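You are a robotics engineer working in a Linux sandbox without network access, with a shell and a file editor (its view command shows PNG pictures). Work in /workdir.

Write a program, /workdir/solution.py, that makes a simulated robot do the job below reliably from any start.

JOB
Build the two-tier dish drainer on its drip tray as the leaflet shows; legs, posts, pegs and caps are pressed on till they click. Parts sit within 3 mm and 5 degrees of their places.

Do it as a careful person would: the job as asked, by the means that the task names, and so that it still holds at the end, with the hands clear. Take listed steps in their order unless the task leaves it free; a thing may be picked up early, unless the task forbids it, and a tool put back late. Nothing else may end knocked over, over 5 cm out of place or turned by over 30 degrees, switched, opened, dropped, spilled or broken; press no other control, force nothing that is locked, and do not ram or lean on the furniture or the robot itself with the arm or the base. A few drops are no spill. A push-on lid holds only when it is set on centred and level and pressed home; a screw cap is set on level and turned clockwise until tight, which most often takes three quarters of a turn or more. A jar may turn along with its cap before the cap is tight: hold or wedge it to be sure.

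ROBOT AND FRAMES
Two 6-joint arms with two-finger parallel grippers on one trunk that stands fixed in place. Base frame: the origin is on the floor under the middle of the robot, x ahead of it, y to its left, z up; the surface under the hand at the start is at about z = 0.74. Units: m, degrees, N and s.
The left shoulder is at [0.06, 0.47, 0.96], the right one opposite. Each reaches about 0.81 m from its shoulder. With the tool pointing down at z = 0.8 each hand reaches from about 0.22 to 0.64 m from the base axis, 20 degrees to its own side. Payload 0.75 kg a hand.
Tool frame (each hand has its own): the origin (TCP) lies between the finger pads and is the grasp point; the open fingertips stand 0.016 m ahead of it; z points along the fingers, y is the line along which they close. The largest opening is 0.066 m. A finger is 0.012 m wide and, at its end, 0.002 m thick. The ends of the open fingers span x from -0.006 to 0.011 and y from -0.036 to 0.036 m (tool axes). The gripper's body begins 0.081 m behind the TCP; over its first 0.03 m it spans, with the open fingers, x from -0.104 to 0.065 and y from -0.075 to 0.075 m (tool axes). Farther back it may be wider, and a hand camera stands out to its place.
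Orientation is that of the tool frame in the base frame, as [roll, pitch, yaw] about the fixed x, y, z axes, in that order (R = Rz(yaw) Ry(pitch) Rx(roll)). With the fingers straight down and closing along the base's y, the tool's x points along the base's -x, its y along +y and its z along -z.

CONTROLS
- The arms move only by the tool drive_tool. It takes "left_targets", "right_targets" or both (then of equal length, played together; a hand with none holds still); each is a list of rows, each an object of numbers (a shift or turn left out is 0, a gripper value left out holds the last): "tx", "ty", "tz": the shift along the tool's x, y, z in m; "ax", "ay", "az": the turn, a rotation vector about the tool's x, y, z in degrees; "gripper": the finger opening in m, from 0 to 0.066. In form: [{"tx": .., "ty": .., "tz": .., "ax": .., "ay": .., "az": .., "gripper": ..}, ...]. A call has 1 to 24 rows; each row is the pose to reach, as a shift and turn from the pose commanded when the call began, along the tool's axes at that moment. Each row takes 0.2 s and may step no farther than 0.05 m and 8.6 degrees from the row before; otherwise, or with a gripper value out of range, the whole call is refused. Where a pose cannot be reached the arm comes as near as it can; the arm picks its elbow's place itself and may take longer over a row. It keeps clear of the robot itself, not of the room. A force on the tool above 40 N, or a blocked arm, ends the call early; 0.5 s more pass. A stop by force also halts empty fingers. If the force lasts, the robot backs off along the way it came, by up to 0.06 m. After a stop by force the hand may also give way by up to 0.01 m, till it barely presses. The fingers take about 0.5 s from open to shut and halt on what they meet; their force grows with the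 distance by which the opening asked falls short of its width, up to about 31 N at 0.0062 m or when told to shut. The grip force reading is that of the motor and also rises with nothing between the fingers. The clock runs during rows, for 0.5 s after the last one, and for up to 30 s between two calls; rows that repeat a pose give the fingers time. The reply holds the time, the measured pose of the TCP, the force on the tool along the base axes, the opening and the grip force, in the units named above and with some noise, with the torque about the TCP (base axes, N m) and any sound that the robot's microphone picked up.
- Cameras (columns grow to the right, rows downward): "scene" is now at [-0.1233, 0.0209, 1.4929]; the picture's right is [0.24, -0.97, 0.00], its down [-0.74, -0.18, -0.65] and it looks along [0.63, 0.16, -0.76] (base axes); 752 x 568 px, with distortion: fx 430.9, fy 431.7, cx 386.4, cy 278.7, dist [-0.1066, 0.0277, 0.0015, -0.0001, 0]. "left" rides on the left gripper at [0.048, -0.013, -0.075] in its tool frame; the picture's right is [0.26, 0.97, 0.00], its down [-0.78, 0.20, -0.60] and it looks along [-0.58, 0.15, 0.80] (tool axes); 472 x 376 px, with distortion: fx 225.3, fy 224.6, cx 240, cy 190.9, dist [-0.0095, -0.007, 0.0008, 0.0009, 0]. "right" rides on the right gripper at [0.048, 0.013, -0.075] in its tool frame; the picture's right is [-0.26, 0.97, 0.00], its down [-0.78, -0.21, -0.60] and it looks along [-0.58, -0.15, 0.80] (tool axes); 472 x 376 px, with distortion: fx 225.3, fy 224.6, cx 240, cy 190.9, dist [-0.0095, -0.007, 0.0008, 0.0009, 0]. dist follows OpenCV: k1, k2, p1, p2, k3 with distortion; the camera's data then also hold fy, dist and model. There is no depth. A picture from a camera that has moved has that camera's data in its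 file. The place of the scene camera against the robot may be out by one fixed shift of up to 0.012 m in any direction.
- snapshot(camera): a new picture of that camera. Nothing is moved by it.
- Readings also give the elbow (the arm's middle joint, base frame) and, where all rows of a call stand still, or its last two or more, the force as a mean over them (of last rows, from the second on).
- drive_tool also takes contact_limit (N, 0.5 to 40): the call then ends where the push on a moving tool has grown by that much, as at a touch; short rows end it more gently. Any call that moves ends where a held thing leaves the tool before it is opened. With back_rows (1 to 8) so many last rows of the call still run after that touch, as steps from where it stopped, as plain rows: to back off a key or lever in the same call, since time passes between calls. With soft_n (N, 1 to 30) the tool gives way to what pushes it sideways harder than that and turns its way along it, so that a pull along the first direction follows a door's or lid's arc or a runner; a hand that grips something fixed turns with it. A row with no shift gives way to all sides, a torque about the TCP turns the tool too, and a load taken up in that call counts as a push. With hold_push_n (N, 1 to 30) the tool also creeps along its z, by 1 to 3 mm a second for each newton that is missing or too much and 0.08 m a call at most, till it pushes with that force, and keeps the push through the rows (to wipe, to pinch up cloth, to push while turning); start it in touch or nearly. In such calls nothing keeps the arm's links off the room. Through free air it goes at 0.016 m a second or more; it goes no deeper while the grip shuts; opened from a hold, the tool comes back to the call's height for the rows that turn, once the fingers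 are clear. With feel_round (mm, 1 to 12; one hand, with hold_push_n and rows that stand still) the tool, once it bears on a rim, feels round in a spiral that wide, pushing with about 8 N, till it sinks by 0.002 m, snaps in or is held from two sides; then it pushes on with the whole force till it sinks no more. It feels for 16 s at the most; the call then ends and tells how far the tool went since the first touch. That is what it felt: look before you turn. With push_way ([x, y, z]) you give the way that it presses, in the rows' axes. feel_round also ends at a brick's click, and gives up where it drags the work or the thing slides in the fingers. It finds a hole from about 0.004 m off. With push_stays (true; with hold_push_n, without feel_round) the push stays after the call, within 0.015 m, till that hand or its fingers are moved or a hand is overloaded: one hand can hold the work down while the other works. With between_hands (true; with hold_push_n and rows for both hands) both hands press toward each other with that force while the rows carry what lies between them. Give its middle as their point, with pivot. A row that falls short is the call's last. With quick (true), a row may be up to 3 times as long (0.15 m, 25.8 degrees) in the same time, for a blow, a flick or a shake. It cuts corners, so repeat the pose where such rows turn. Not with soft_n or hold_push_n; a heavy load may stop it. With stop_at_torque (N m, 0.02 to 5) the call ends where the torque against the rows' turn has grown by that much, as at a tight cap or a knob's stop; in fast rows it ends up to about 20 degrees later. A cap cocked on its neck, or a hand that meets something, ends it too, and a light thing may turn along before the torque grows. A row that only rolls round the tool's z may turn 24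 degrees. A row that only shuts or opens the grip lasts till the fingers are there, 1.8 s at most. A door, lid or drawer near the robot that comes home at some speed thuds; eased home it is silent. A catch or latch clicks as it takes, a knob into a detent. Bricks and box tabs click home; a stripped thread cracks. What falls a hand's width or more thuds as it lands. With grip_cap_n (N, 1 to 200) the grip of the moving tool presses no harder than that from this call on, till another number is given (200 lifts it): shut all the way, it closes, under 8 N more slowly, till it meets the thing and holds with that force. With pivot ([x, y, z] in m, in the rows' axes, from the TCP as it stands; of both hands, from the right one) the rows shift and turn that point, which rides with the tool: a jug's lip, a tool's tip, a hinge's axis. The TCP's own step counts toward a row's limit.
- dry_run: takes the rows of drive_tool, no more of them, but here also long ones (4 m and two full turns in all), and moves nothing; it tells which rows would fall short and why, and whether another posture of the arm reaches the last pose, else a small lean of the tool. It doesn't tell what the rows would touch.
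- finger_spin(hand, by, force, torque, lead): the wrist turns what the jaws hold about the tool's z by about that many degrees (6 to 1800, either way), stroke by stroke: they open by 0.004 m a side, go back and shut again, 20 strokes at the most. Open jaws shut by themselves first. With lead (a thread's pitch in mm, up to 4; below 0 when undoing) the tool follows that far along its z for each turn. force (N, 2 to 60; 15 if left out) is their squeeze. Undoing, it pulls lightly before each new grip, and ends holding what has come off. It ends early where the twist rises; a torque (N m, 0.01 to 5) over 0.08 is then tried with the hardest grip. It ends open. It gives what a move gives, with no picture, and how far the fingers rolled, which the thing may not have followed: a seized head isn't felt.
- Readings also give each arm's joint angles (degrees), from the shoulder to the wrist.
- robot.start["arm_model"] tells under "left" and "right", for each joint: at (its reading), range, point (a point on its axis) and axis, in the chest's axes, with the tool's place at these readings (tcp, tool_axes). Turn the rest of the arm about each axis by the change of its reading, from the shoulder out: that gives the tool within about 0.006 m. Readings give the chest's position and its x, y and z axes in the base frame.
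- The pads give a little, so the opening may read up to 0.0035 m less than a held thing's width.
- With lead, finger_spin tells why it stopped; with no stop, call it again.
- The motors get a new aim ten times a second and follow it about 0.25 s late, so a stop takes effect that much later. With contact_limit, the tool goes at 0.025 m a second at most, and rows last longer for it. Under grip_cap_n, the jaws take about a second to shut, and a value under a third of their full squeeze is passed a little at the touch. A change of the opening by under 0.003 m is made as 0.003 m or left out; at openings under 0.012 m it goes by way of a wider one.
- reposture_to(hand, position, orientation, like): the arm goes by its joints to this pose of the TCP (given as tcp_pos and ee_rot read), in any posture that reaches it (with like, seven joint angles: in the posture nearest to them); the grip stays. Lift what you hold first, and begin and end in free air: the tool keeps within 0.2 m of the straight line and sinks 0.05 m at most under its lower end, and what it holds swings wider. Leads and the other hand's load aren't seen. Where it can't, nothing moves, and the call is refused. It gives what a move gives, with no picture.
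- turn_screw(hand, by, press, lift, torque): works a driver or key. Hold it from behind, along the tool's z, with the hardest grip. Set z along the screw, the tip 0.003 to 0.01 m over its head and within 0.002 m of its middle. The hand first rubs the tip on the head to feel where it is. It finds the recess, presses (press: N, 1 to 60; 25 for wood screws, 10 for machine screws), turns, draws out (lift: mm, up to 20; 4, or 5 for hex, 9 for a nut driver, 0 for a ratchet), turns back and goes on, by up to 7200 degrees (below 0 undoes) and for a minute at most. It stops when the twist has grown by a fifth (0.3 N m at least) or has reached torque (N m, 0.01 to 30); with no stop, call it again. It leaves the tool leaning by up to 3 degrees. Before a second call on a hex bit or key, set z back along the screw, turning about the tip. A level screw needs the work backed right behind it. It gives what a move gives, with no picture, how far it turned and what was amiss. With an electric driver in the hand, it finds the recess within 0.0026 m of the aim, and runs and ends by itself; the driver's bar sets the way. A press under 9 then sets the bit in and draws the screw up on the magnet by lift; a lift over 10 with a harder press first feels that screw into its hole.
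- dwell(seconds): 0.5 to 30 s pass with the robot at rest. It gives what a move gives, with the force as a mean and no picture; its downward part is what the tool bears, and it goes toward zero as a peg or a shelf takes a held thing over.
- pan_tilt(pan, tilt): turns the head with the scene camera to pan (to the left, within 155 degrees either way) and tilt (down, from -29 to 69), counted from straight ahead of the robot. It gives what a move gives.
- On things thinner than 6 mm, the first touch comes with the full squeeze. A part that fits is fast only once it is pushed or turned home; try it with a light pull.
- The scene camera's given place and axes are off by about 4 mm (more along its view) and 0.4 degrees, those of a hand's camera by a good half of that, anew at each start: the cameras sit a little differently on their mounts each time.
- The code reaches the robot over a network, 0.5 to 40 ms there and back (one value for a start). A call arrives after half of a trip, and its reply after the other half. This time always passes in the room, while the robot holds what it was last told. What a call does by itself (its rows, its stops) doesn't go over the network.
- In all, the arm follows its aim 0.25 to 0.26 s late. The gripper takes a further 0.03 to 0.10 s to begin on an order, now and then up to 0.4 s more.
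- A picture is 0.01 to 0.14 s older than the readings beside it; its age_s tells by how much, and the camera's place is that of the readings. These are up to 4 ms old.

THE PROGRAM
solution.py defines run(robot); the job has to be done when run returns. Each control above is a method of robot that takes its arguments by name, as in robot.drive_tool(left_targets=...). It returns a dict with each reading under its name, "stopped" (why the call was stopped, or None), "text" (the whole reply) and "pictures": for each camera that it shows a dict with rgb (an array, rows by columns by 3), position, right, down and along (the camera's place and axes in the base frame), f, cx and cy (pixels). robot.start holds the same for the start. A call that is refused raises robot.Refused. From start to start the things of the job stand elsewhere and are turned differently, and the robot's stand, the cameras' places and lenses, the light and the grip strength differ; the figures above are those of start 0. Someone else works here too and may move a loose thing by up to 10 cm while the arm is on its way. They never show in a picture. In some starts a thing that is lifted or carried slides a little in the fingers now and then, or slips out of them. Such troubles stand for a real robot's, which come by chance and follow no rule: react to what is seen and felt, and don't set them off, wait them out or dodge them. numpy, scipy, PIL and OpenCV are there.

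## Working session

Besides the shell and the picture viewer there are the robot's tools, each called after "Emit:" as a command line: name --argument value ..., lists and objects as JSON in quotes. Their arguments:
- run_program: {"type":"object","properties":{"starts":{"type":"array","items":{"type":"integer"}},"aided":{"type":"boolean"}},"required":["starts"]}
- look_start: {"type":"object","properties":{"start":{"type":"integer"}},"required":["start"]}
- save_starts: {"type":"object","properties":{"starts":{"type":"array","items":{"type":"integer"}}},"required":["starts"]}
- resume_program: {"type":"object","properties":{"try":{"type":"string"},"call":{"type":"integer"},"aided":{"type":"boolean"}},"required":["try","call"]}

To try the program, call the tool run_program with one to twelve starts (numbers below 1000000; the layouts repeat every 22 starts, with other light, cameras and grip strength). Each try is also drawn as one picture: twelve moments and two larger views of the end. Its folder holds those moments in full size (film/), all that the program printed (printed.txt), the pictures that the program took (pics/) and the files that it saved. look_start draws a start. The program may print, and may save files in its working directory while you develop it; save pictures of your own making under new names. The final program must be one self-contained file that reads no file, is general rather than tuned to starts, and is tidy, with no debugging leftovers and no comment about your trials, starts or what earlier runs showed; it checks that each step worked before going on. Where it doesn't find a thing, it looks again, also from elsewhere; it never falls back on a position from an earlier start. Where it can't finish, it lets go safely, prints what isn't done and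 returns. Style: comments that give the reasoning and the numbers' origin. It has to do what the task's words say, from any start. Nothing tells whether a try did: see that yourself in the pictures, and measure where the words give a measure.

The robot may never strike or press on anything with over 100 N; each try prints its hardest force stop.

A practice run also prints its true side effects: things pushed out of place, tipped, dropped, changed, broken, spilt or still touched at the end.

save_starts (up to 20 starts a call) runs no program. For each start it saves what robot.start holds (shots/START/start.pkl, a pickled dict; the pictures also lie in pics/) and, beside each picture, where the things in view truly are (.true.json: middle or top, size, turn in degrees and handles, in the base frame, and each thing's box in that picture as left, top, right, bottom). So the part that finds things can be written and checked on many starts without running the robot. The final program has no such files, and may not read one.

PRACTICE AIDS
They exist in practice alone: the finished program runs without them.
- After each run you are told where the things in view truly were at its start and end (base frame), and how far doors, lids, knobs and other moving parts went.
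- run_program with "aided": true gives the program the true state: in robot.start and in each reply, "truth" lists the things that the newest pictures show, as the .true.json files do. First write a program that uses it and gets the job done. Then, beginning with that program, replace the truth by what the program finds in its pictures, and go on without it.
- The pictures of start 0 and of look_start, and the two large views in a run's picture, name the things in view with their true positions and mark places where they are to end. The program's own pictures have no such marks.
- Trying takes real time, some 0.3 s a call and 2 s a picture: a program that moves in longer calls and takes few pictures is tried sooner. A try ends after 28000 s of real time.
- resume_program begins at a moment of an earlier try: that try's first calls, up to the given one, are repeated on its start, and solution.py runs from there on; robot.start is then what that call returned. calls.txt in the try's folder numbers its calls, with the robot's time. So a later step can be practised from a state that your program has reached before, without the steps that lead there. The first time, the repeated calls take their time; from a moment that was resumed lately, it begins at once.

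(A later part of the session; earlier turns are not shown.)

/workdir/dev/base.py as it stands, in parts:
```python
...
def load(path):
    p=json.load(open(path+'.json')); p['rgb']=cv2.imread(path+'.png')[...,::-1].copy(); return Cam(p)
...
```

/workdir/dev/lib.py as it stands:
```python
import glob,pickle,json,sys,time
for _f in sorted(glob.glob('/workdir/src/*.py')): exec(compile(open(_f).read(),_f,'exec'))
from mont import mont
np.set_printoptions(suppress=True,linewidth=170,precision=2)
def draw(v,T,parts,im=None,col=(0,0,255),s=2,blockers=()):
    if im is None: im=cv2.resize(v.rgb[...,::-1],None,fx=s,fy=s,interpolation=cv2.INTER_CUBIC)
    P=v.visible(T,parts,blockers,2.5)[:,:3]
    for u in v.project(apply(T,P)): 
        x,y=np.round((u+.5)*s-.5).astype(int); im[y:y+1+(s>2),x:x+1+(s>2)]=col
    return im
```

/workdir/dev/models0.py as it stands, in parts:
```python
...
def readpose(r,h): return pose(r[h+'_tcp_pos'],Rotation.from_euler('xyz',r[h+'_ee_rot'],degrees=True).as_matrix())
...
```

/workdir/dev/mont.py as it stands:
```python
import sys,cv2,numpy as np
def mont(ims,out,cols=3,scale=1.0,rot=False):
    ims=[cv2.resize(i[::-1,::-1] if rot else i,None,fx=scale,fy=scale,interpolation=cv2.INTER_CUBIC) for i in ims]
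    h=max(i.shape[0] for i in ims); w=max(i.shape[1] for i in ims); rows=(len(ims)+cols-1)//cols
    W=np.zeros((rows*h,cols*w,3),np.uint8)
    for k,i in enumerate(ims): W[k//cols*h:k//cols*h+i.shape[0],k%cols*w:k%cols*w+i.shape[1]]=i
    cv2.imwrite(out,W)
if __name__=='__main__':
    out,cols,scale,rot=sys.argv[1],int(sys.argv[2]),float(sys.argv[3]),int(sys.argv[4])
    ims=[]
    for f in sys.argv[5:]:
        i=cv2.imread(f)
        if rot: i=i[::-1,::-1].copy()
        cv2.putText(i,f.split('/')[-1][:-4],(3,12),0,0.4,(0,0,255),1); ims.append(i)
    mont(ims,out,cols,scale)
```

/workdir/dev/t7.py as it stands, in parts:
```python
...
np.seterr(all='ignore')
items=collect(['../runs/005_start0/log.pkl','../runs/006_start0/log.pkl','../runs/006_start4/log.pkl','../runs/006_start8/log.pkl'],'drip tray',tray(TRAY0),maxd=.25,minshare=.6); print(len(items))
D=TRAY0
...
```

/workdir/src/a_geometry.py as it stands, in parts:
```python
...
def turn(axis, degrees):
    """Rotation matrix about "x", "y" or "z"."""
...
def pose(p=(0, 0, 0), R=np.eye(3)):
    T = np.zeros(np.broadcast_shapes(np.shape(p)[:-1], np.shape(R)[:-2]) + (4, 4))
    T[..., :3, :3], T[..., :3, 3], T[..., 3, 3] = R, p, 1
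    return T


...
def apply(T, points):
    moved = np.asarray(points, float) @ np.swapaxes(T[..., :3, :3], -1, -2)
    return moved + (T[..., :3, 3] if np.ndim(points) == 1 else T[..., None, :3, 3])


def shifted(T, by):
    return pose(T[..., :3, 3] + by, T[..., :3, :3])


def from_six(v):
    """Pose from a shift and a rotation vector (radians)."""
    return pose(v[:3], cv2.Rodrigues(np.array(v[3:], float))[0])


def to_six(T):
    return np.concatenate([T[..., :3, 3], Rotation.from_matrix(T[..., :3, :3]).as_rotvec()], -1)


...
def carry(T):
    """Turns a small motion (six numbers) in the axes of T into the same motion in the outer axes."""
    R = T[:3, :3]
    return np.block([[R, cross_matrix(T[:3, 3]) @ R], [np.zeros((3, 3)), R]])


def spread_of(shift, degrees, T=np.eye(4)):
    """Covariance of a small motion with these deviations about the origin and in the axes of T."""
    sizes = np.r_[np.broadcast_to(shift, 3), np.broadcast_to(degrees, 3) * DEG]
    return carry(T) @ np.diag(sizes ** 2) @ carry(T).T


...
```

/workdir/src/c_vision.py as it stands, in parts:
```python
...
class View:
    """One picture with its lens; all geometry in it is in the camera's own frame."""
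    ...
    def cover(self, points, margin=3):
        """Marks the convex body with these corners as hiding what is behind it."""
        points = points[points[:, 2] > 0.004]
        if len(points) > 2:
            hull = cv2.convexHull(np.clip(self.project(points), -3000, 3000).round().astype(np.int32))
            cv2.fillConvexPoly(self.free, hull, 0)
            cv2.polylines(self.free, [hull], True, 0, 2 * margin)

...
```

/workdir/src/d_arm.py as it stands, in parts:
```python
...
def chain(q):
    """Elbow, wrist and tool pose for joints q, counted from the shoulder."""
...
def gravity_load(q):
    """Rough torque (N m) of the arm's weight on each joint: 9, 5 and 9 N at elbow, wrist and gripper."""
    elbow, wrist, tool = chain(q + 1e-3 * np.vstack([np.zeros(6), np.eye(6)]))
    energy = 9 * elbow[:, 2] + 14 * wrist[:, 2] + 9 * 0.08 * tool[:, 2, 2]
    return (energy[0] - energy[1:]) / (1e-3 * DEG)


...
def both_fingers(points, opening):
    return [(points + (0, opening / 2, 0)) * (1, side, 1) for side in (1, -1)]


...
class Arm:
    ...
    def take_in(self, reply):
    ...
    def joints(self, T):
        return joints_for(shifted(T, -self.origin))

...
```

```bash
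cd /workdir/dev; python - <<'EOF'
from lib import *
class R: pass
r=R()
for s in range(0,22,3):
    r.start=pickle.load(open(f'../shots/{s}/start.pkl','rb'))
    print(s,*[np.r_[a.mount[:3,3]*1e3,to_six(a.mount)[3:]/DEG] for a in (Arm(r,h) for h in('left','right'))])
print(list(r.start['pictures']['left']['position']),list(r.start['pictures']['left']['right']))
L=pickle.load(open('../runs/009_start4/log.pkl','rb'))
for l in L[1:46:4]:
    m=inv(readpose(l['read'],l['cam']))@View(l['pic']).pose if 0 else None
    p=View(l['pic']).pose; T=pose(l['read'][l['cam']+'_tcp_pos'],Rotation.from_euler('xyz',l['read'][l['cam']+'_ee_rot'],degrees=True).as_matrix())
    m=inv(T)@p; print(l['cam'],m[:3,3]*1e3,to_six(m)[3:]/DEG)
EOF
```

```text
0 [ 48.31 -12.83 -75.05 -31.32 -24.01  72.41] [ 48.28  12.   -74.1  -25.79 -33.37 100.84]
3 [ 47.86 -13.39 -74.52 -31.15 -23.9   72.4 ] [ 47.74  11.69 -74.41 -25.68 -33.31 100.74]
6 [ 48.15 -12.22 -75.16 -31.18 -23.92  72.36] [ 48.27  12.94 -74.41 -25.74 -33.36 100.71]
9 [ 47.36 -11.96 -74.81 -31.1  -24.04  72.39] [ 47.48  13.2  -74.12 -25.65 -33.45 100.71]
12 [ 49.57 -12.72 -73.97 -31.11 -24.01  72.45] [ 48.49  12.42 -74.04 -25.67 -33.36 100.79]
15 [ 47.42 -11.68 -74.59 -31.15 -23.9   72.4 ] [ 47.96  13.49 -74.13 -25.73 -33.32 100.81]
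18 [ 48.74 -12.03 -74.69 -31.11 -24.03  72.26] [ 48.34  13.19 -74.08 -25.67 -33.42 100.66]
21 [ 48.44 -12.13 -74.71 -31.23 -24.08  72.38] [ 48.56  12.91 -73.97 -25.76 -33.46 100.74]
[np.float64(0.3292), np.float64(0.1677), np.float64(1.0553)] [np.float64(-0.2526), np.float64(0.9674), np.float64(0.0191)]
left [ 47.55 -12.42 -74.85] [-31.09 -23.99  72.55]
left [ 46.87 -13.08 -74.98] [-31.12 -23.95  72.48]
left [ 47.03 -12.69 -74.15] [-31.09 -23.99  72.44]
left [ 47.7  -11.97 -74.76] [-31.12 -23.98  72.47]
left [ 47.02 -12.7  -74.87] [-31.08 -24.    72.49]
left [ 47.99 -11.97 -75.1 ] [-31.14 -24.13  72.46]
right [ 47.89  13.03 -74.51] [-25.66 -33.4  100.87]
right [ 47.98  12.06 -73.94] [-25.73 -33.39 100.84]
right [ 47.49  13.07 -74.36] [-25.6  -33.42 100.86]
right [ 47.58  12.24 -73.84] [-25.55 -33.4  100.84]
right [ 47.08  12.84 -74.37] [-25.62 -33.37 100.92]
right [ 47.17  12.31 -74.5 ] [-25.62 -33.34 100.9 ]
```

```bash
cd /workdir/dev; cat > t10.py <<'EOF'
from lib import *
from scipy.optimize import least_squares
import os
def readpose(r,h): return pose(r[h+'_tcp_pos'],Rotation.from_euler('xyz',r[h+'_ee_rot'],degrees=True).as_matrix())
class R: pass
M={'left':pose(np.array([47.8,-12.6,-74.7])*MM,from_six(np.r_[0,0,0,np.array([-31.14,-23.98,72.43])*DEG])[:3,:3]),'right':pose(np.array([47.8,12.6,-74.3])*MM,from_six(np.r_[0,0,0,np.array([-25.68,-33.38,100.8])*DEG])[:3,:3])}
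for s in (0,1,4,8):
    L=pickle.load(open(f'../runs/006_start{s}/log.pkl','rb')); r=R(); r.start=pickle.load(open(f'../shots/{s}/start.pkl','rb'))
    t=[t for t in [l for l in L if l['cam']=='scene'][0]['truth'] if t['name']=='drip tray'][0]; W=pose(t['centre'][:2]+[.74],turn('z',t['yaw']))
    for h in ('left','right'):
        a=Arm(r,h); obs=[]; fn=f'/tmp/obs{s}{h}.pkl'
        if os.path.exists(fn): obs=pickle.load(open(fn,'rb'))
        else:
          for l in L:
            if l['cam']!=h: continue
            a.take_in(l['read']); v=View(l['pic'])
            for P in FINGER:
                for f in both_fingers(P,a.opening): v.cover(apply(inv(M[h]),f),7)
            f=v.fit([(SHAPES['tray'],np.eye(4))],inv(v.pose)@W,spread_of(.006,2.2,inv(W)@a.tool))
            if f.share>.6 and f.count>150: obs.append((a.reading,a.joints(v.pose@inv(M[h])),f.pose,f.known))
          pickle.dump(obs,open(fn,'wb'))
        out=[]
        for name,mix in (('tcp',0),('cam',1),('mean',.5)):
          for grav in (0,1):
            def res(x,raw=False):
                o=[]
                for q0,q1,T,K in obs:
                    q=q0+(q1-q0)*mix; q=q+x[:6]+gravity_load(q)*x[15:21]*grav
                    C=shifted(chain(q)[2],a.shoulder+x[12:15]*MM)@M[h]@from_six(x[6:12]*np.repeat([MM,DEG],3))
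                    e=to_six(inv(C)@W@inv(T)); S=carry(T)@np.linalg.inv(K)@carry(T).T*.3+spread_of(.4*MM,.1)
                    o.append(e/np.repeat([MM,DEG],3) if raw else np.linalg.solve(np.linalg.cholesky(S),e))
                return np.array(o) if raw else np.r_[np.ravel(o),x/np.r_[2,1,1,3,2,2,2,2,2,.3,.3,.3,4,4,2,[.1]*6]]
            z=least_squares(res,np.zeros(21)); e=res(z.x,True); out.append('%s%d %.0f (%.2f %.2f)'%(name,grav,2*z.cost,e[:,:3].std(),e[:,3:].std()))
        print(s,h,len(obs),' | '.join(out)); print('   ',z.x)
EOF
python t10.py
```

```text
0 left 10 tcp0 72 (0.83 0.17) | tcp1 72 (0.82 0.17) | cam0 76 (0.82 0.17) | cam1 75 (0.81 0.17) | mean0 72 (0.82 0.17) | mean1 72 (0.82 0.17)
    [-0.28  0.37 -0.14 -0.47 -1.58  0.3   0.27  2.15 -3.97 -0.33  0.24  0.18 -2.96  4.57  1.13 -0.   -0.01 -0.01 -0.01 -0.01  0.  ]
0 right 10 tcp0 93 (0.74 0.13) | tcp1 91 (0.73 0.13) | cam0 92 (0.72 0.12) | cam1 90 (0.71 0.13) | mean0 91 (0.73 0.12) | mean1 89 (0.72 0.12)
    [-0.71  0.58 -0.62  0.56  1.23 -0.78  0.33  1.53 -0.85 -0.18 -0.03 -0.05 -3.72  3.93  3.35 -0.    0.04 -0.08 -0.02  0.    0.  ]
1 left 10 tcp0 62 (0.74 0.13) | tcp1 61 (0.74 0.13) | cam0 65 (0.74 0.13) | cam1 65 (0.73 0.13) | mean0 62 (0.73 0.13) | mean1 62 (0.73 0.13)
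    [-1.07  0.34  0.04  2.65  0.69 -0.06  2.08  1.75 -3.62  0.08  0.24  0.13  5.32  0.14  0.61  0.   -0.    0.01 -0.04 -0.01  0.  ]
1 right 10 tcp0 100 (0.69 0.17) | tcp1 100 (0.69 0.17) | cam0 110 (0.74 0.18) | cam1 110 (0.74 0.18) | mean0 103 (0.71 0.17) | mean1 103 (0.71 0.17)
    [-0.32  0.17 -0.33  0.49 -1.59  0.49  2.71 -0.5   2.92 -0.14  0.17  0.08 -9.48  1.35  1.68  0.    0.   -0.04  0.   -0.03  0.  ]
4 left 10 tcp0 75 (0.70 0.13) | tcp1 75 (0.69 0.13) | cam0 75 (0.71 0.13) | cam1 75 (0.71 0.13) | mean0 74 (0.70 0.13) | mean1 74 (0.70 0.13)
    [ 0.31  0.09 -0.44 -2.24 -1.25  1.41 -0.71 -0.16 -0.38  0.03  0.07  0.11 -2.29  4.98 -0.39  0.   -0.    0.04  0.   -0.01  0.  ]
4 right 10 tcp0 124 (0.99 0.19) | tcp1 124 (0.99 0.19) | cam0 136 (1.04 0.20) | cam1 136 (1.04 0.20) | mean0 129 (1.01 0.19) | mean1 129 (1.01 0.19)
    [ -0.32   0.76  -0.53  -0.55  -1.14  -1.66   0.57   3.47  -0.61   0.03   0.18   0.07 -10.9    4.12   2.09  -0.    -0.01  -0.01   0.03  -0.     0.  ]
8 left 10 tcp0 107 (1.31 0.27) | tcp1 106 (1.30 0.27) | cam0 105 (1.26 0.28) | cam1 104 (1.25 0.27) | mean0 105 (1.28 0.28) | mean1 104 (1.28 0.27)
    [ 1.44  0.35 -0.24 -3.07  2.34  0.05  2.83 -0.48 -1.4  -0.02  0.19  0.08  3.52 -1.47 -0.14 -0.   -0.   -0.05  0.05  0.01  0.  ]
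8 right 10 tcp0 325 (1.68 0.32) | tcp1 324 (1.67 0.32) | cam0 328 (1.65 0.32) | cam1 326 (1.64 0.32) | mean0 325 (1.67 0.32) | mean1 324 (1.65 0.32)
    [-1.48  0.41  0.31  4.87  1.06 -2.53 -0.12  3.13  0.45 -0.17  0.01 -0.06  9.89 -5.61  3.17 -0.   -0.02  0.01 -0.03 -0.02  0.  ]
```

```bash
cd /workdir; ls -la . src dev runs | head -100; cat src/a_geometry.py src/b_shapes.py
```

```text
.:
total 40
drwxr-xr-x  8 agent agent 4096 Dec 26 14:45 .
drwxr-xr-x 22 root  root  4096 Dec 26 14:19 ..
drwxr-xr-x  3 agent agent 4096 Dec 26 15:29 dev
drwxr-xr-x  2 agent agent 4096 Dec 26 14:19 pics
drwxr-xr-x 16 agent agent 4096 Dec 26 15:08 runs
drwxr-xr-x 24 agent agent 4096 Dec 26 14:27 shots
-rw-r--r--  1 agent agent 1865 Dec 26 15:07 solution.py
drwxr-xr-x  2 agent agent 4096 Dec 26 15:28 src
drwxr-xr-x  3 agent agent 4096 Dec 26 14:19 start0
-rw-r--r--  1 agent agent 1384 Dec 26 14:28 tools_truth.py

dev:
total 92
drwxr-xr-x 3 agent agent 4096 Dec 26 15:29 .
drwxr-xr-x 8 agent agent 4096 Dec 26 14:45 ..
drwxr-xr-x 2 agent agent 4096 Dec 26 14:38 __pycache__
-rw-r--r-- 1 agent agent 5430 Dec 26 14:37 base.py
-rw-r--r-- 1 agent agent 3938 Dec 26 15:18 dims.py
-rw-r--r-- 1 agent agent 1524 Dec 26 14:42 fitfinger.py
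-rw-r--r-- 1 agent agent 2888 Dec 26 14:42 fitfinger2.py
-rw-r--r-- 1 agent agent  535 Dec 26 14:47 lib.py
-rw-r--r-- 1 agent agent 1553 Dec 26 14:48 models0.py
-rw-r--r-- 1 agent agent 1264 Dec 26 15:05 models1.py
-rw-r--r-- 1 agent agent 2643 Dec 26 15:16 models2.py
-rw-r--r-- 1 agent agent  774 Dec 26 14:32 mont.py
-rw-r--r-- 1 agent agent  610 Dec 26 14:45 t1.py
-rw-r--r-- 1 agent agent 2274 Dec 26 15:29 t10.py
-rw-r--r-- 1 agent agent  806 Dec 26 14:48 t2.py
-rw-r--r-- 1 agent agent 1725 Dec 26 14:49 t3.py
-rw-r--r-- 1 agent agent  960 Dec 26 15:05 t4.py
-rw-r--r-- 1 agent agent  749 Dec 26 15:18 t5.py
-rw-r--r-- 1 agent agent 3301 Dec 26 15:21 t6.py
-rw-r--r-- 1 agent agent  332 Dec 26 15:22 t7.py
-rw-r--r-- 1 agent agent 1168 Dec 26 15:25 t8.py
-rw-r--r-- 1 agent agent  758 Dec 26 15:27 t9.py

runs:
total 64
drwxr-xr-x 16 agent agent 4096 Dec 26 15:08 .
drwxr-xr-x  8 agent agent 4096 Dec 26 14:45 ..
drwxr-xr-x  4 agent agent 4096 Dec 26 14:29 003_start0
drwxr-xr-x  4 agent agent 4096 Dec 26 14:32 004_start0
drwxr-xr-x  4 agent agent 4096 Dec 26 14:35 005_start0
drwxr-xr-x  4 agent agent 4096 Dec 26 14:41 006_start0
drwxr-xr-x  4 agent agent 4096 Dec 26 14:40 006_start1
drwxr-xr-x  4 agent agent 4096 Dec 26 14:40 006_start4
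drwxr-xr-x  4 agent agent 4096 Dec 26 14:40 006_start8
drwxr-xr-x  4 agent agent 4096 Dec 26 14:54 007_start0
drwxr-xr-x  4 agent agent 4096 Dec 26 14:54 007_start20
drwxr-xr-x  4 agent agent 4096 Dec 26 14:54 007_start4
drwxr-xr-x  4 agent agent 4096 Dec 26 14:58 008_start20
drwxr-xr-x  4 agent agent 4096 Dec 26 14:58 008_start4
drwxr-xr-x  4 agent agent 4096 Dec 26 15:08 009_start20
drwxr-xr-x  4 agent agent 4096 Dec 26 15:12 009_start4

src:
total 48
drwxr-xr-x 2 agent agent  4096 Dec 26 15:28 .
drwxr-xr-x 8 agent agent  4096 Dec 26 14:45 ..
-rw-r--r-- 1 agent agent  2999 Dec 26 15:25 a_geometry.py
-rw-r--r-- 1 agent agent 11192 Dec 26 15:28 b_shapes.py
-rw-r--r-- 1 agent agent 11369 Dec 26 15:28 c_vision.py
-rw-r--r-- 1 agent agent 11419 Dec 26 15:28 d_arm.py
import itertools

import cv2
import numpy as np
from scipy import ndimage
from scipy.spatial import ConvexHull, cKDTree
from scipy.spatial.transform import Rotation

MM = 0.001
DEG = np.pi / 180
UP = np.array([0.0, 0.0, 1.0])
TABLE = 0.74


# ---------------------------------------------------------------- poses (4 x 4, single or stacked)

def length(v):
    return np.linalg.norm(v, axis=-1)


def unit(v):
    return np.asarray(v, float) / np.maximum(length(v), 1e-12)[..., None]


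def turn(axis, degrees):
    """Rotation matrix about "x", "y" or "z"."""
    c, s = np.cos(np.multiply(degrees, DEG)), np.sin(np.multiply(degrees, DEG))
    i, j, k = {"x": (0, 1, 2), "y": (1, 2, 0), "z": (2, 0, 1)}[axis]
    R = np.zeros(np.shape(c) + (3, 3))
    R[..., i, i], R[..., j, j], R[..., k, k], R[..., j, k], R[..., k, j] = 1, c, c, -s, s
    return R


def pose(p=(0, 0, 0), R=np.eye(3)):
    T = np.zeros(np.broadcast_shapes(np.shape(p)[:-1], np.shape(R)[:-2]) + (4, 4))
    T[..., :3, :3], T[..., :3, 3], T[..., 3, 3] = R, p, 1
    return T


def inv(T):
    R = np.swapaxes(T[..., :3, :3], -1, -2)
    return pose(-(R @ T[..., :3, 3:])[..., 0], R)


def apply(T, points):
    moved = np.asarray(points, float) @ np.swapaxes(T[..., :3, :3], -1, -2)
    return moved + (T[..., :3, 3] if np.ndim(points) == 1 else T[..., None, :3, 3])


def shifted(T, by):
    return pose(T[..., :3, 3] + by, T[..., :3, :3])


def from_six(v):
    """Pose from a shift and a rotation vector (radians)."""
    return pose(v[:3], cv2.Rodrigues(np.array(v[3:], float))[0])


def to_six(T):
    return np.concatenate([T[..., :3, 3], Rotation.from_matrix(T[..., :3, :3]).as_rotvec()], -1)


def cross_matrix(v):
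    return np.cross(np.eye(3), v)


def carry(T):
    """Turns a small motion (six numbers) in the axes of T into the same motion in the outer axes."""
    R = T[:3, :3]
    return np.block([[R, cross_matrix(T[:3, 3]) @ R], [np.zeros((3, 3)), R]])


def spread_of(shift, degrees, T=np.eye(4)):
    """Covariance of a small motion with these deviations about the origin and in the axes of T."""
    sizes = np.r_[np.broadcast_to(shift, 3), np.broadcast_to(degrees, 3) * DEG]
    return carry(T) @ np.diag(sizes ** 2) @ carry(T).T


def heading(v):
    return np.arctan2(v[..., 1], v[..., 0]) / DEG


def level(degrees):
    """Level unit vector with this heading."""
    return turn("z", degrees)[..., 0]


def wrap(degrees, period=360):
    return (degrees + period / 2) % period - period / 2


def angle(a, b):
    return np.arccos(np.clip((unit(a) * unit(b)).sum(-1), -1, 1)) / DEG


def swing(a, b):
    """The shortest rotation that takes direction a to direction b."""
    return from_six(np.r_[0, 0, 0, unit(np.cross(a, b)) * angle(a, b) * DEG])[:3, :3]


def between(A, B, shares):
    """Poses on the straight way from A to B."""
    step = to_six(inv(A) @ B)
    return np.array([A @ from_six(s * step) for s in shares])


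def grid(*axes):
    return np.array(list(itertools.product(*axes)), float)
# ---------------------------------------------------------------- shapes

class Shape:
    """A rigid thing, made of straight edges, bodies of revolution about z and boxes (given in mm).

    lines: (from, to, wall, dark). Where a level face meets an upright one, `wall` is the
        upright one's normal and `dark` is -1 if it lies below the edge, +1 if above: lit from
        above it is the darker one, which tells an edge from its parallel neighbours.
    rounds: (x, y, profile), the profile a list of (radius, z) that runs up the outside.
    boxes: (low corner, high corner); they hide what lies behind them, and are in the way.
    """

    def __init__(self, lines=(), rounds=(), boxes=()):
        self.lines = [(np.array(a) * MM, np.array(b) * MM, np.array(wall), dark) for a, b, wall, dark in lines]
        self.rounds = [(np.array([x, y, 0.0]) * MM, np.array(p, float) * MM) for x, y, p in rounds]
        self.boxes = np.array(boxes, float).reshape(-1, 2, 3) * MM
        # Each rising piece of a profile as (x, y, least radius, from z, to z, greatest radius).
        self.drums = np.array([(c[0], c[1], min(a[0], b[0]), a[1], b[1], max(a[0], b[0])) for c, p in self.rounds
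                               for a, b in zip(p, p[1:]) if b[1] > a[1]]).reshape(-1, 6)
        ring = level(np.arange(0, 360, 30))
        self.pieces = [grid(*box.T) for box in self.boxes] + [
            np.vstack([c + r * ring + z * UP for r, z in p[i:i + 2]])
            for c, p in self.rounds for i in range(len(p) - 1) if p[i + 1, 1] > p[i, 1]]
        self.corners = np.vstack(self.pieces)
        self.low, self.high = self.corners.min(0), self.corners.max(0)

    def distance(self, points):
        """How far these points are from the shape; negative inside."""
        x, y, z = points.T[:, None]
        (x0, y0, z0), (x1, y1, z1) = self.boxes.transpose(1, 2, 0)[..., None]
        cx, cy, _, foot, top, radius = self.drums.T[..., None]
        nearest = np.full(len(points), np.inf)
        for out in ([np.maximum(x0 - x, x - x1), np.maximum(y0 - y, y - y1), np.maximum(z0 - z, z - z1)],
                    [np.hypot(x - cx, y - cy) - radius, np.maximum(foot - z, z - top)]):
            gap = np.sqrt(sum(np.maximum(o, 0) ** 2 for o in out)) + np.minimum(np.max(out, 0), 0)
            nearest = np.minimum(nearest, gap.min(0, initial=np.inf))
        return nearest

    def edges(self, eye, focal, spacing, upright):
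        """Rows (point, tangent, way to the dark side or 0), about `spacing` pixels apart."""
        rows = [np.zeros((0, 9))]

        def straight(a, b, dark=0):
            way, middle = b - a, (a + b) / 2 - eye
            far, size = np.sqrt(middle @ middle), np.sqrt(way @ way)
            across = np.sqrt(max(size ** 2 - (way @ middle / far) ** 2, 0))
            n = int(min(across * focal / max(far, 0.05) / spacing + 0.5, 70))
            if n:
                rows.append(np.c_[a + (np.arange(n)[:, None] + 0.5) / n * way,
                                  np.tile(np.r_[way / size, 0, 0, dark], (n, 1))])

        for a, b, wall, dark in self.lines:
            straight(a, b, dark * (wall @ (eye - a) > 0 and eye[2] > a[2]))
        for centre, profile in self.rounds:
            e = eye - centre
            run = np.diff(profile, axis=0)
            normal = unit(run[:, ::-1] * (1, -1))
            reach = np.hypot(e[0], e[1])
            # A face is seen where normal_r * reach * cos(bearing) exceeds this.
            limit = normal[:, 0] * profile[:-1, 0] + normal[:, 1] * (profile[:-1, 1] - e[2])
            for i in range(len(run)):
                if abs(limit[i]) < normal[i, 0] * reach:
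                    for side in (1, -1):
                        out = level(heading(e) + side * np.arccos(limit[i] / normal[i, 0] / reach) / DEG)
                        straight(*(centre + r * out + z * UP for r, z in profile[i:i + 2]))
            for i in range(1, len(run)):
                r, z = profile[i]
                far = max(np.hypot(reach, e[2] - z), 0.03)
                n = int(np.clip(2 * np.pi * r * focal / far / spacing * 1.3, 8, 80))
                a = np.arange(n) * 2 * np.pi / n
                out, zero = np.c_[np.cos(a), np.sin(a), np.zeros(n)], np.zeros(n)
                below, above = (normal[k, 0] * (out @ e) > limit[k] for k in (i - 1, i))
                crease = below & above & (normal[i - 1] @ normal[i] < 0.6)
                dark = upright * crease * (run[i, 1] if normal[i, 1] < normal[i - 1, 1] else -run[i - 1, 1])
                ring = np.c_[centre + r * out + z * UP, -out[:, 1], out[:, 0], zero, zero, zero, np.sign(dark)]
                rows.append(ring[(below != above) | crease])
        return np.vstack(rows)

    def hides(self, eye, points, grow=-0.3 * MM):
        """Which of these points lie behind the shape (or inside it), seen from the eye."""
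        ray = points - eye
        ray[np.abs(ray) < 1e-9] = 1e-9
        hidden = np.zeros(len(points), bool)
        if len(self.boxes):
            a = (self.boxes[:, None, 0] - grow - eye) / ray
            b = (self.boxes[:, None, 1] + grow - eye) / ray
            enter, leave = np.minimum(a, b).max(2), np.maximum(a, b).min(2)
            hidden |= ((enter < leave) & (enter < 1) & (leave > 0)).any(0)
        if len(self.drums):
            off = eye[:2] - self.drums[:, :2]
            qa, qb = (ray[:, :2] ** 2).sum(1), off @ ray[:, :2].T
            root = qb ** 2 - qa * ((off ** 2).sum(1) - (self.drums[:, 2] + grow) ** 2)[:, None]
            half = np.sqrt(np.maximum(root, 0))
            a = (self.drums[:, 3:4] - grow - eye[2]) / ray[:, 2]
            b = (self.drums[:, 4:5] + grow - eye[2]) / ray[:, 2]
            enter = np.maximum((-qb - half) / qa, np.minimum(a, b))
            leave = np.minimum((half - qb) / qa, np.maximum(a, b))
            hidden |= ((enter < leave) & (enter < 1) & (leave > 0)).any(0)
        return hidden


def skin(pieces, spacing):
    """Points about `spacing` apart on the faces of convex pieces, with their corners first."""
    points = [piece[ConvexHull(piece).vertices] for piece in pieces]
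    for piece in pieces:
        for triangle in piece[ConvexHull(piece).simplices]:
            n = int(length(triangle - np.roll(triangle, 1, 0)).max() / spacing * 1.5) + 1
            points.append(np.array([(i, j, n - i - j) for i in range(n + 1) for j in range(n + 1 - i)]) / n @ triangle)
    points = np.vstack(points)
    tree, kept = cKDTree(points), np.ones(len(points), bool)
    for i in range(len(points)):
        if kept[i]:
            kept[[k for k in tree.query_ball_point(points[i], 0.75 * spacing) if k != i]] = False
    return points[kept]


def rectangle(x, y, z, outward=1, dark=0, gap=0):
    """The edges of a level rectangle, on walls that face outward (1) or inward (-1), less its corners."""
    corners = np.array([(x, y, z), (-x, y, z), (-x, -y, z), (x, -y, z)], float)
    return [(a + gap * unit(b - a), b - gap * unit(b - a), outward * np.cross(b - a, UP), dark)
            for a, b in zip(corners, np.roll(corners, -1, 0))]


def walls(x, y, thick, z0, z1):
    """Four walls round a rectangle whose outer half sizes are x and y."""
    return [((-x, y - thick, z0), (x, y, z1)), ((-x, -y, z0), (x, thick - y, z1)),
            ((x - thick, -y, z0), (x, y, z1)), ((-x, -y, z0), (thick - x, y, z1))]


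def spigot(radius, z0, z1, chamfer=1.4):
    return [(radius, z0), (radius, z1 - chamfer), (radius - chamfer, z1), (0, z1)]


# ---------------------------------------------------------------- the kit
# Sizes in mm, measured by fitting these outlines to close-up pictures of the parts. Every part
# has its origin in the middle of its underside and z up as it stands in the finished drainer.

CORNERS = grid((-110, 110), (-65, 65))
RACK_X, RING_X = -35.0, 124.8          # middle of the rack and of the cup's ring along the tray
TRAY_FLOOR, STUD_SEAT = 5.7, 9.8
LEG_RISE, TIER_RISE, POST_RISE = 29.7, 29.5, 94.5   # from a part's underside to the seat of the next
PEG_PITCH, PEG_SEAT = 65.9, 6.7
WALL_X, WALL_Y, WALL_TOP = 112.8, 67.8, 26.7        # a tier's walls, to their middle


def tray_shape():
    x, y, wall, top = 165.2, 86.0, 2.8, 16.6
    lines = (rectangle(x, y, top, 1, -1) + rectangle(x - wall, y - wall, top, -1, -1) + rectangle(x, y, 2.7)
             + rectangle(x - wall, y - wall, TRAY_FLOOR, -1, 1))
    stud = [(15, TRAY_FLOOR), (11.9, TRAY_FLOOR), (11.9, STUD_SEAT)] + spigot(5.8, STUD_SEAT, 22.2)
    ring = [(35, TRAY_FLOOR), (30.1, TRAY_FLOOR), (30.1, 18.4), (25.5, 18.4), (25.5, TRAY_FLOOR)]
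    return Shape(lines, [(RACK_X + a, b, stud) for a, b in CORNERS] + [(RING_X, 0, ring)],
                 walls(x, y, wall, 0, top) + [((-x, -y, 0), (x, y, TRAY_FLOOR))])


def tier_shape(ribbed):
    """A frame with a sleeve at each corner, nine slats and a centre strip; ribs or three studs on it."""
    half, floor, slat, strip = 1.6, 4.15, 4.75, 12.8
    x, y, slats = WALL_X + half, WALL_Y + half, np.arange(-88, 89, 22)
    lines = (rectangle(x, y, WALL_TOP, 1, -1, 17) + rectangle(x, y, 0.3, gap=17)
             + rectangle(x - 2 * half, y - 2 * half, WALL_TOP, -1, -1, 14))
    boxes = walls(x, y, 2 * half, 0, WALL_TOP) + [((-x, -strip, 0), (x, strip, floor))]
    rounds = [(a, b, [(0, 0), (13, 0), (13, TIER_RISE)] + spigot(5.7, TIER_RISE, 42, 0.9)) for a, b in CORNERS]
    for a, b in zip(np.r_[2 * half - x, slats + slat], np.r_[slats - slat, x - 2 * half]):
        lines += [((a, s * strip, floor), (b, s * strip, floor), (0, s, 0), -1) for s in (1, -1)]
    for at in slats:
        boxes.append(((at - slat, -y, 0), (at + slat, y, floor)))
        for s, t in grid((1, -1), (1, -1)):
            lines.append(((at + s * slat, t * strip, floor), (at + s * slat, t * 66, floor), (s, 0, 0), -1))
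        if ribbed:
            boxes += [((at - 1.45, -wide, floor), (at + 1.45, wide, top)) for wide, top in ((28, 22), (34, 13))]
            for s in (1, -1):
                foot, top = np.array([at + s * 1.45, 39.6, floor]), np.array([at + s * 1.45, 27.8, 22])
                other = np.array([1, -1, 1])
                lines += [(a, b, (s, 0, 0), dark) for a, b, dark in (
                    (top, top * other, -1), (foot, foot * other, 1), (foot, top, 0), (foot * other, top * other, 0))]
    if not ribbed:
        stud = [(12.8, floor), (11.8, floor), (11.8, PEG_SEAT)] + spigot(4.4, PEG_SEAT, 17.6, 0.9)
        rounds += [(k * PEG_PITCH, 0, stud) for k in (-1, 0, 1)]
    return Shape(lines, rounds, boxes)


def turned(profile):
    return Shape(rounds=[(0, 0, profile)])


def tube(rise):
    """A leg or post: a socket below, a spigot above."""
    return turned([(6.1, 3), (6.1, 0), (10.35, 0), (10.35, rise)] + spigot(5.8, rise, rise + 12.3))


SHAPES = {
    "tray": tray_shape(), "plate tier": tier_shape(True), "glass tier": tier_shape(False),
    "leg": tube(LEG_RISE), "post": tube(POST_RISE),
    "cup": turned([(0, 0), (23.6, 0), (25.4, 42), (27.2, 85), (25.0, 85), (24.0, 65)]),
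    "peg": turned([(6.3, 3), (6.3, 0), (11, 0), (11, 11), (9.25, 34), (6.7, 62), (4.1, 65.6), (0, 67)]),
    "cap": turned([(0, 0), (12.05, 0), (12.05, 13), (11.3, 17), (7.8, 19.6), (4, 20.7), (0, 21)]),
}
```

```bash
cd /workdir; cat src/c_vision.py
```

```text
# ---------------------------------------------------------------- pictures

TURN_WEIGHT = 11.0   # ten degrees between two edges' directions count as two pixels between them


class View:
    """One picture with its lens; all geometry in it is in the camera's own frame."""

    def __init__(self, picture):
        self.rgb = np.ascontiguousarray(picture["rgb"], np.uint8)
        self.focal = np.array([picture["f"], picture.get("fy", picture["f"])])
        self.centre = np.array([picture["cx"], picture["cy"]])
        self.lens = np.array(picture.get("dist", np.zeros(5)), float)
        u, _, v = np.linalg.svd(np.array([picture[k] for k in ("right", "down", "along")], float).T)
        self.pose = pose(picture["position"], u @ v)
        self.free = np.ones(self.rgb.shape[:2], np.uint8)
        self.tree = None

    def project(self, points):
        x, y = np.moveaxis(points[..., :2] / np.maximum(points[..., 2:], 1e-3), -1, 0)
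        r = np.minimum(x * x + y * y, 3.0)
        k1, k2, p1, p2, k3 = self.lens
        bend = 1 + r * (k1 + r * (k2 + r * k3))
        return np.stack([x * bend + 2 * p1 * x * y + p2 * (r + 2 * x * x),
                         y * bend + 2 * p2 * x * y + p1 * (r + 2 * y * y)], -1) * self.focal + self.centre

    def rays(self, pixels):
        K = np.array([[self.focal[0], 0, self.centre[0]], [0, self.focal[1], self.centre[1]], [0, 0, 1]])
        xy = cv2.undistortPoints(np.array(pixels, float).reshape(-1, 1, 2), K, self.lens)[:, 0]
        return np.c_[xy, np.ones(len(xy))]

    def on_level(self, pixels, z):
        """Where these pixels lie (base frame) if they are at height z."""
        rays = self.rays(pixels) @ self.pose[:3, :3].T
        return self.pose[:3, 3] + rays * (z - self.pose[2, 3]) / np.minimum(rays[:, 2:], -1e-3)

    def cover(self, points, margin=3):
        """Marks the convex body with these corners as hiding what is behind it."""
        points = points[points[:, 2] > 0.004]
        if len(points) > 2:
            hull = cv2.convexHull(np.clip(self.project(points), -3000, 3000).round().astype(np.int32))
            cv2.fillConvexPoly(self.free, hull, 0)
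            cv2.polylines(self.free, [hull], True, 0, 2 * margin)

    def shows(self, points):
        u, v = self.project(points).round().astype(int).T
        rows, columns = self.free.shape
        inside = (points[:, 2] > 0.01) & (u > 2) & (v > 2) & (u < columns - 3) & (v < rows - 3)
        return inside & (self.free[np.clip(v, 0, rows - 1), np.clip(u, 0, columns - 1)] > 0)

    def find_edges(self):
        """Edge points to a fraction of a pixel, indexed by place and direction."""
        if self.tree is not None:
            return
        # The root lifts the dark tones, in which legs and fingers differ.
        image = cv2.GaussianBlur(255 * (self.rgb.astype(np.float32) / 255) ** 0.75, (0, 0), 0.8)
        gx, gy = (cv2.Scharr(image, cv2.CV_32F, *d) / 32 for d in ((1, 0), (0, 1)))
        xx, xy, yy = (gx * gx).mean(2), (gx * gy).mean(2), (gy * gy).mean(2)
        way = 0.5 * np.arctan2(2 * xy, xx - yy)
        size = np.sqrt(0.5 * (xx + yy + np.hypot(xx - yy, 2 * xy)))
        noise = max(float(np.percentile(size, 25)), 0.35)
        dx, dy = (np.int16(64 * size * f(way)) for f in (np.cos, np.sin))
        v, u = np.nonzero(cv2.Canny(dx, dy, 64 * 2.2 * noise, 64 * 4.5 * noise, L2gradient=True))
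        way = way[v, u]
        normal = np.c_[np.cos(way), np.sin(way)]
        before, after = (ndimage.map_coordinates(size, [v + s * normal[:, 1], u + s * normal[:, 0]], order=1)
                         for s in (-1, 1))
        peak = 0.5 * (before - after) / np.minimum(before + after - 2 * size[v, u], -1e-6)
        self.edge_at = np.c_[u, v] + np.clip(peak, -0.7, 0.7)[:, None] * normal
        brighter = normal[:, 0] * gx[v, u].sum(1) + normal[:, 1] * gy[v, u].sum(1)
        self.edge_normal, self.edge_size = normal * np.where(brighter < 0, -1, 1)[:, None], size[v, u]
        self.tree = cKDTree(np.c_[self.edge_at, TURN_WEIGHT * self.edge_normal])
        # For 16 directions: how near each pixel is to a clear edge of that direction (0 to 1).
        way = np.arctan2(self.edge_normal[:, 1], self.edge_normal[:, 0]) / DEG
        self.near = np.zeros((16,) + self.free.shape, np.float32)
        for k in range(16):
            chosen = np.abs(wrap(way - 22.5 * k)) < 18
            self.near[k, v[chosen], u[chosen]] = np.minimum(self.edge_size[chosen] / 5, 1)
            self.near[k] = cv2.GaussianBlur(cv2.dilate(self.near[k], np.ones((3, 3), np.uint8)), (0, 0), 1.2)

    def visible(self, T, parts, blockers=(), spacing=4.0):
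        """The edges to be seen of parts [(shape, pose in the frame T)], in that frame.

        blockers: (shape, pose in the camera's frame) of other things that may be in the way.
        """
        found = []
        for shape, where in parts:
            upright = (self.pose @ T @ where)[2, 2] > 0.9
            rows = shape.edges(inv(T @ where)[:3, 3], self.focal[0], spacing, upright)
            found.append(np.c_[apply(where, rows[:, :3]), rows[:, 3:6] @ where[:3, :3].T,
                               rows[:, 6:] @ where[:3, :3].T])
        found = np.vstack(found)
        found = found[self.shows(apply(T, found[:, :3]))]
        for shape, where, grow in ([(s, T @ w, -0.3 * MM) for s, w in parts]
                                   + [(s, w, 1.5 * MM) for s, w in blockers]):
            back = inv(where)
            found = found[~shape.hides(back[:3, 3], apply(back @ T, found[:, :3]), grow)]
        return found

    def outline(self, T, edges):
        """Pixels of these edges, their normals (to the bright side), and where that side is known."""
        pixels, ahead, dark = (self.project(apply(T, edges[:, :3] + step))
                               for step in (0, 1e-4 * edges[:, 3:6], 1e-4 * edges[:, 6:]))
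        normal = unit((ahead - pixels)[:, ::-1] * (1, -1) + 1e-12)
        side = ((dark - pixels) * normal).sum(1)
        return pixels, normal * np.where(side > 0, -1, 1)[:, None], side != 0

    def match(self, T, edges, within):
        """For each edge point the distance to the picture's nearest like edge, and its slope by T."""
        pixels, normal, sided = self.outline(T, edges)
        (gap, index), (other_gap, other) = (
            self.tree.query(np.c_[pixels, s * TURN_WEIGHT * normal], distance_upper_bound=within + 2.5)
            for s in (1, -1))
        swap = ~sided & (other_gap < gap)
        found = np.isfinite(gap) | swap
        index = np.where(found, np.where(swap, other, index), 0)
        error = np.where(found, ((self.edge_at[index] - pixels) * normal).sum(1), 1e3)
        seen = apply(T, edges[:, :3])
        pull = normal * self.focal / seen[:, 2:]
        pull = np.c_[pull, -(pull * seen[:, :2]).sum(1) / seen[:, 2]] @ T[:3, :3]
        return error, np.c_[pull, np.cross(edges[:, :3], pull)]

    def settle(self, T, edges, prior, widths):
        """Gauss-Newton on the edges' distances, with a Tukey weight that narrows step by step."""
        expected, stiffness = prior
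        for width in widths:
            error, slope = self.match(T, edges, width)
            weight = np.maximum(1 - (error / width) ** 2, 0) ** 2
            # Neighbouring points err alike, so each counts as if it were good to 1 pixel only.
            known = (slope.T * weight) @ slope
            step = np.linalg.solve(known + stiffness, slope.T @ (weight * error)
                                   - stiffness @ to_six(inv(expected) @ T))
            T = T @ from_six(step)
        return T, known, np.exp(-0.5 * (error / 0.8) ** 2).mean()

    def fit(self, parts, expected, spread, blockers=(), tries=8):
        """Fits the pose of parts in the camera's frame to the picture's edges.

        spread: covariance of the shift and turn by which `expected` may be off, in its own axes.
        """
        self.find_edges()
        spread = np.diag(np.square(spread)) if np.ndim(spread) == 1 else spread
        prior = (expected, np.linalg.inv(spread))
        edges = self.visible(expected, parts, blockers)
        if len(edges) < 12:
            return Fit(expected, np.zeros((6, 6)), 0.0, len(edges))
        few = edges[::max(1, len(edges) // 200)]

        def tried(start, widths):
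            T, _, share = self.settle(start, few, prior, widths)
            off = to_six(inv(expected) @ T)
            return share - 0.003 * off @ prior[1] @ off, T

        best = max((tried(T, (8, 6, 5, 4, 3, 2.5, 2, 2)) for T in self.guesses(expected, spread, few, tries)),
                   key=lambda b: b[0])
        # A fit may hang on a neighbouring edge: shake it along the ways that it is least sure of.
        root = np.linalg.cholesky(spread)
        slope = self.match(best[1], few, 2)[1] @ root
        sizes, ways = np.linalg.eigh(slope.T @ slope / len(few))
        for size, way in zip(sizes, ways.T):
            if np.sqrt(max(size, 0)) > 0.8:
                shake = root @ way * 2.2 / np.sqrt(size)
                best = max([best] + [tried(best[1] @ from_six(s * shake), (3, 3, 2.5, 2, 2)) for s in (1, -1)],
                           key=lambda b: b[0])
        T = best[1]
        for widths in ((3, 2.5, 2), (2, 1.6, 1.6, 1.6)):
            edges = self.visible(T, parts, blockers, 3.0)
            if len(edges) < 12:
                return Fit(expected, np.zeros((6, 6)), 0.0, len(edges))
            T, known, share = self.settle(T, edges, prior, widths)
        return Fit(T, known, share, len(edges))

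    def guesses(self, expected, spread, edges, count):
        """Starting poses: the likeliest ways to be off, each scored by the edges that it meets."""
        pixels, normal, sided = self.outline(expected, edges)
        root = np.linalg.cholesky(spread)
        moves = np.array([self.project(apply(expected @ from_six(1e-2 * v), edges[:, :3])) - pixels
                          for v in root.T]) * 1e2
        ways, sizes, _ = np.linalg.svd(moves.reshape(6, -1) / np.sqrt(len(edges)), full_matrices=False)
        # A grid about 3 pixels fine, out to 3 standard deviations, along the four main ways.
        fine = max(3.0, (np.prod(np.maximum(6 * sizes[:4], 3.0)) / 6000) ** 0.25)
        axes = [np.arange(-int(3 * s / fine), int(3 * s / fine) + 1) * fine / s for s in sizes[:4]]
        grid = np.array(list(itertools.product(*axes))) @ ways[:, :4].T
        grid = grid[np.linalg.norm(grid, axis=1) < 3.3]
        moved = pixels + (grid @ moves.reshape(6, -1)).reshape(len(grid), -1, 2)
        u, v = (np.clip(moved[..., k].round().astype(int), 0, self.free.shape[1 - k] - 1) for k in (0, 1))
        way = np.round(np.arctan2(normal[:, 1], normal[:, 0]) / np.pi * 8).astype(int) % 16
        near = np.maximum(self.near[way, v, u], self.near[(way + 8) % 16, v, u] * ~sided)
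        chosen = []
        for i in np.argsort(0.004 * (grid ** 2).sum(1) - near.mean(1))[:200]:
            if len(chosen) < count and all(np.abs(moved[i] - moved[k]).mean() > 2.0 for k in chosen):
                chosen.append(i)
        return [expected] + [expected @ from_six(root @ grid[i]) for i in chosen]


class Fit:
    """A fitted pose, the information the picture gave on it, and the share found of `count` edge points."""

    def __init__(self, T, known, share, count):
        self.pose, self.known, self.share, self.count = T, known, share, count
```

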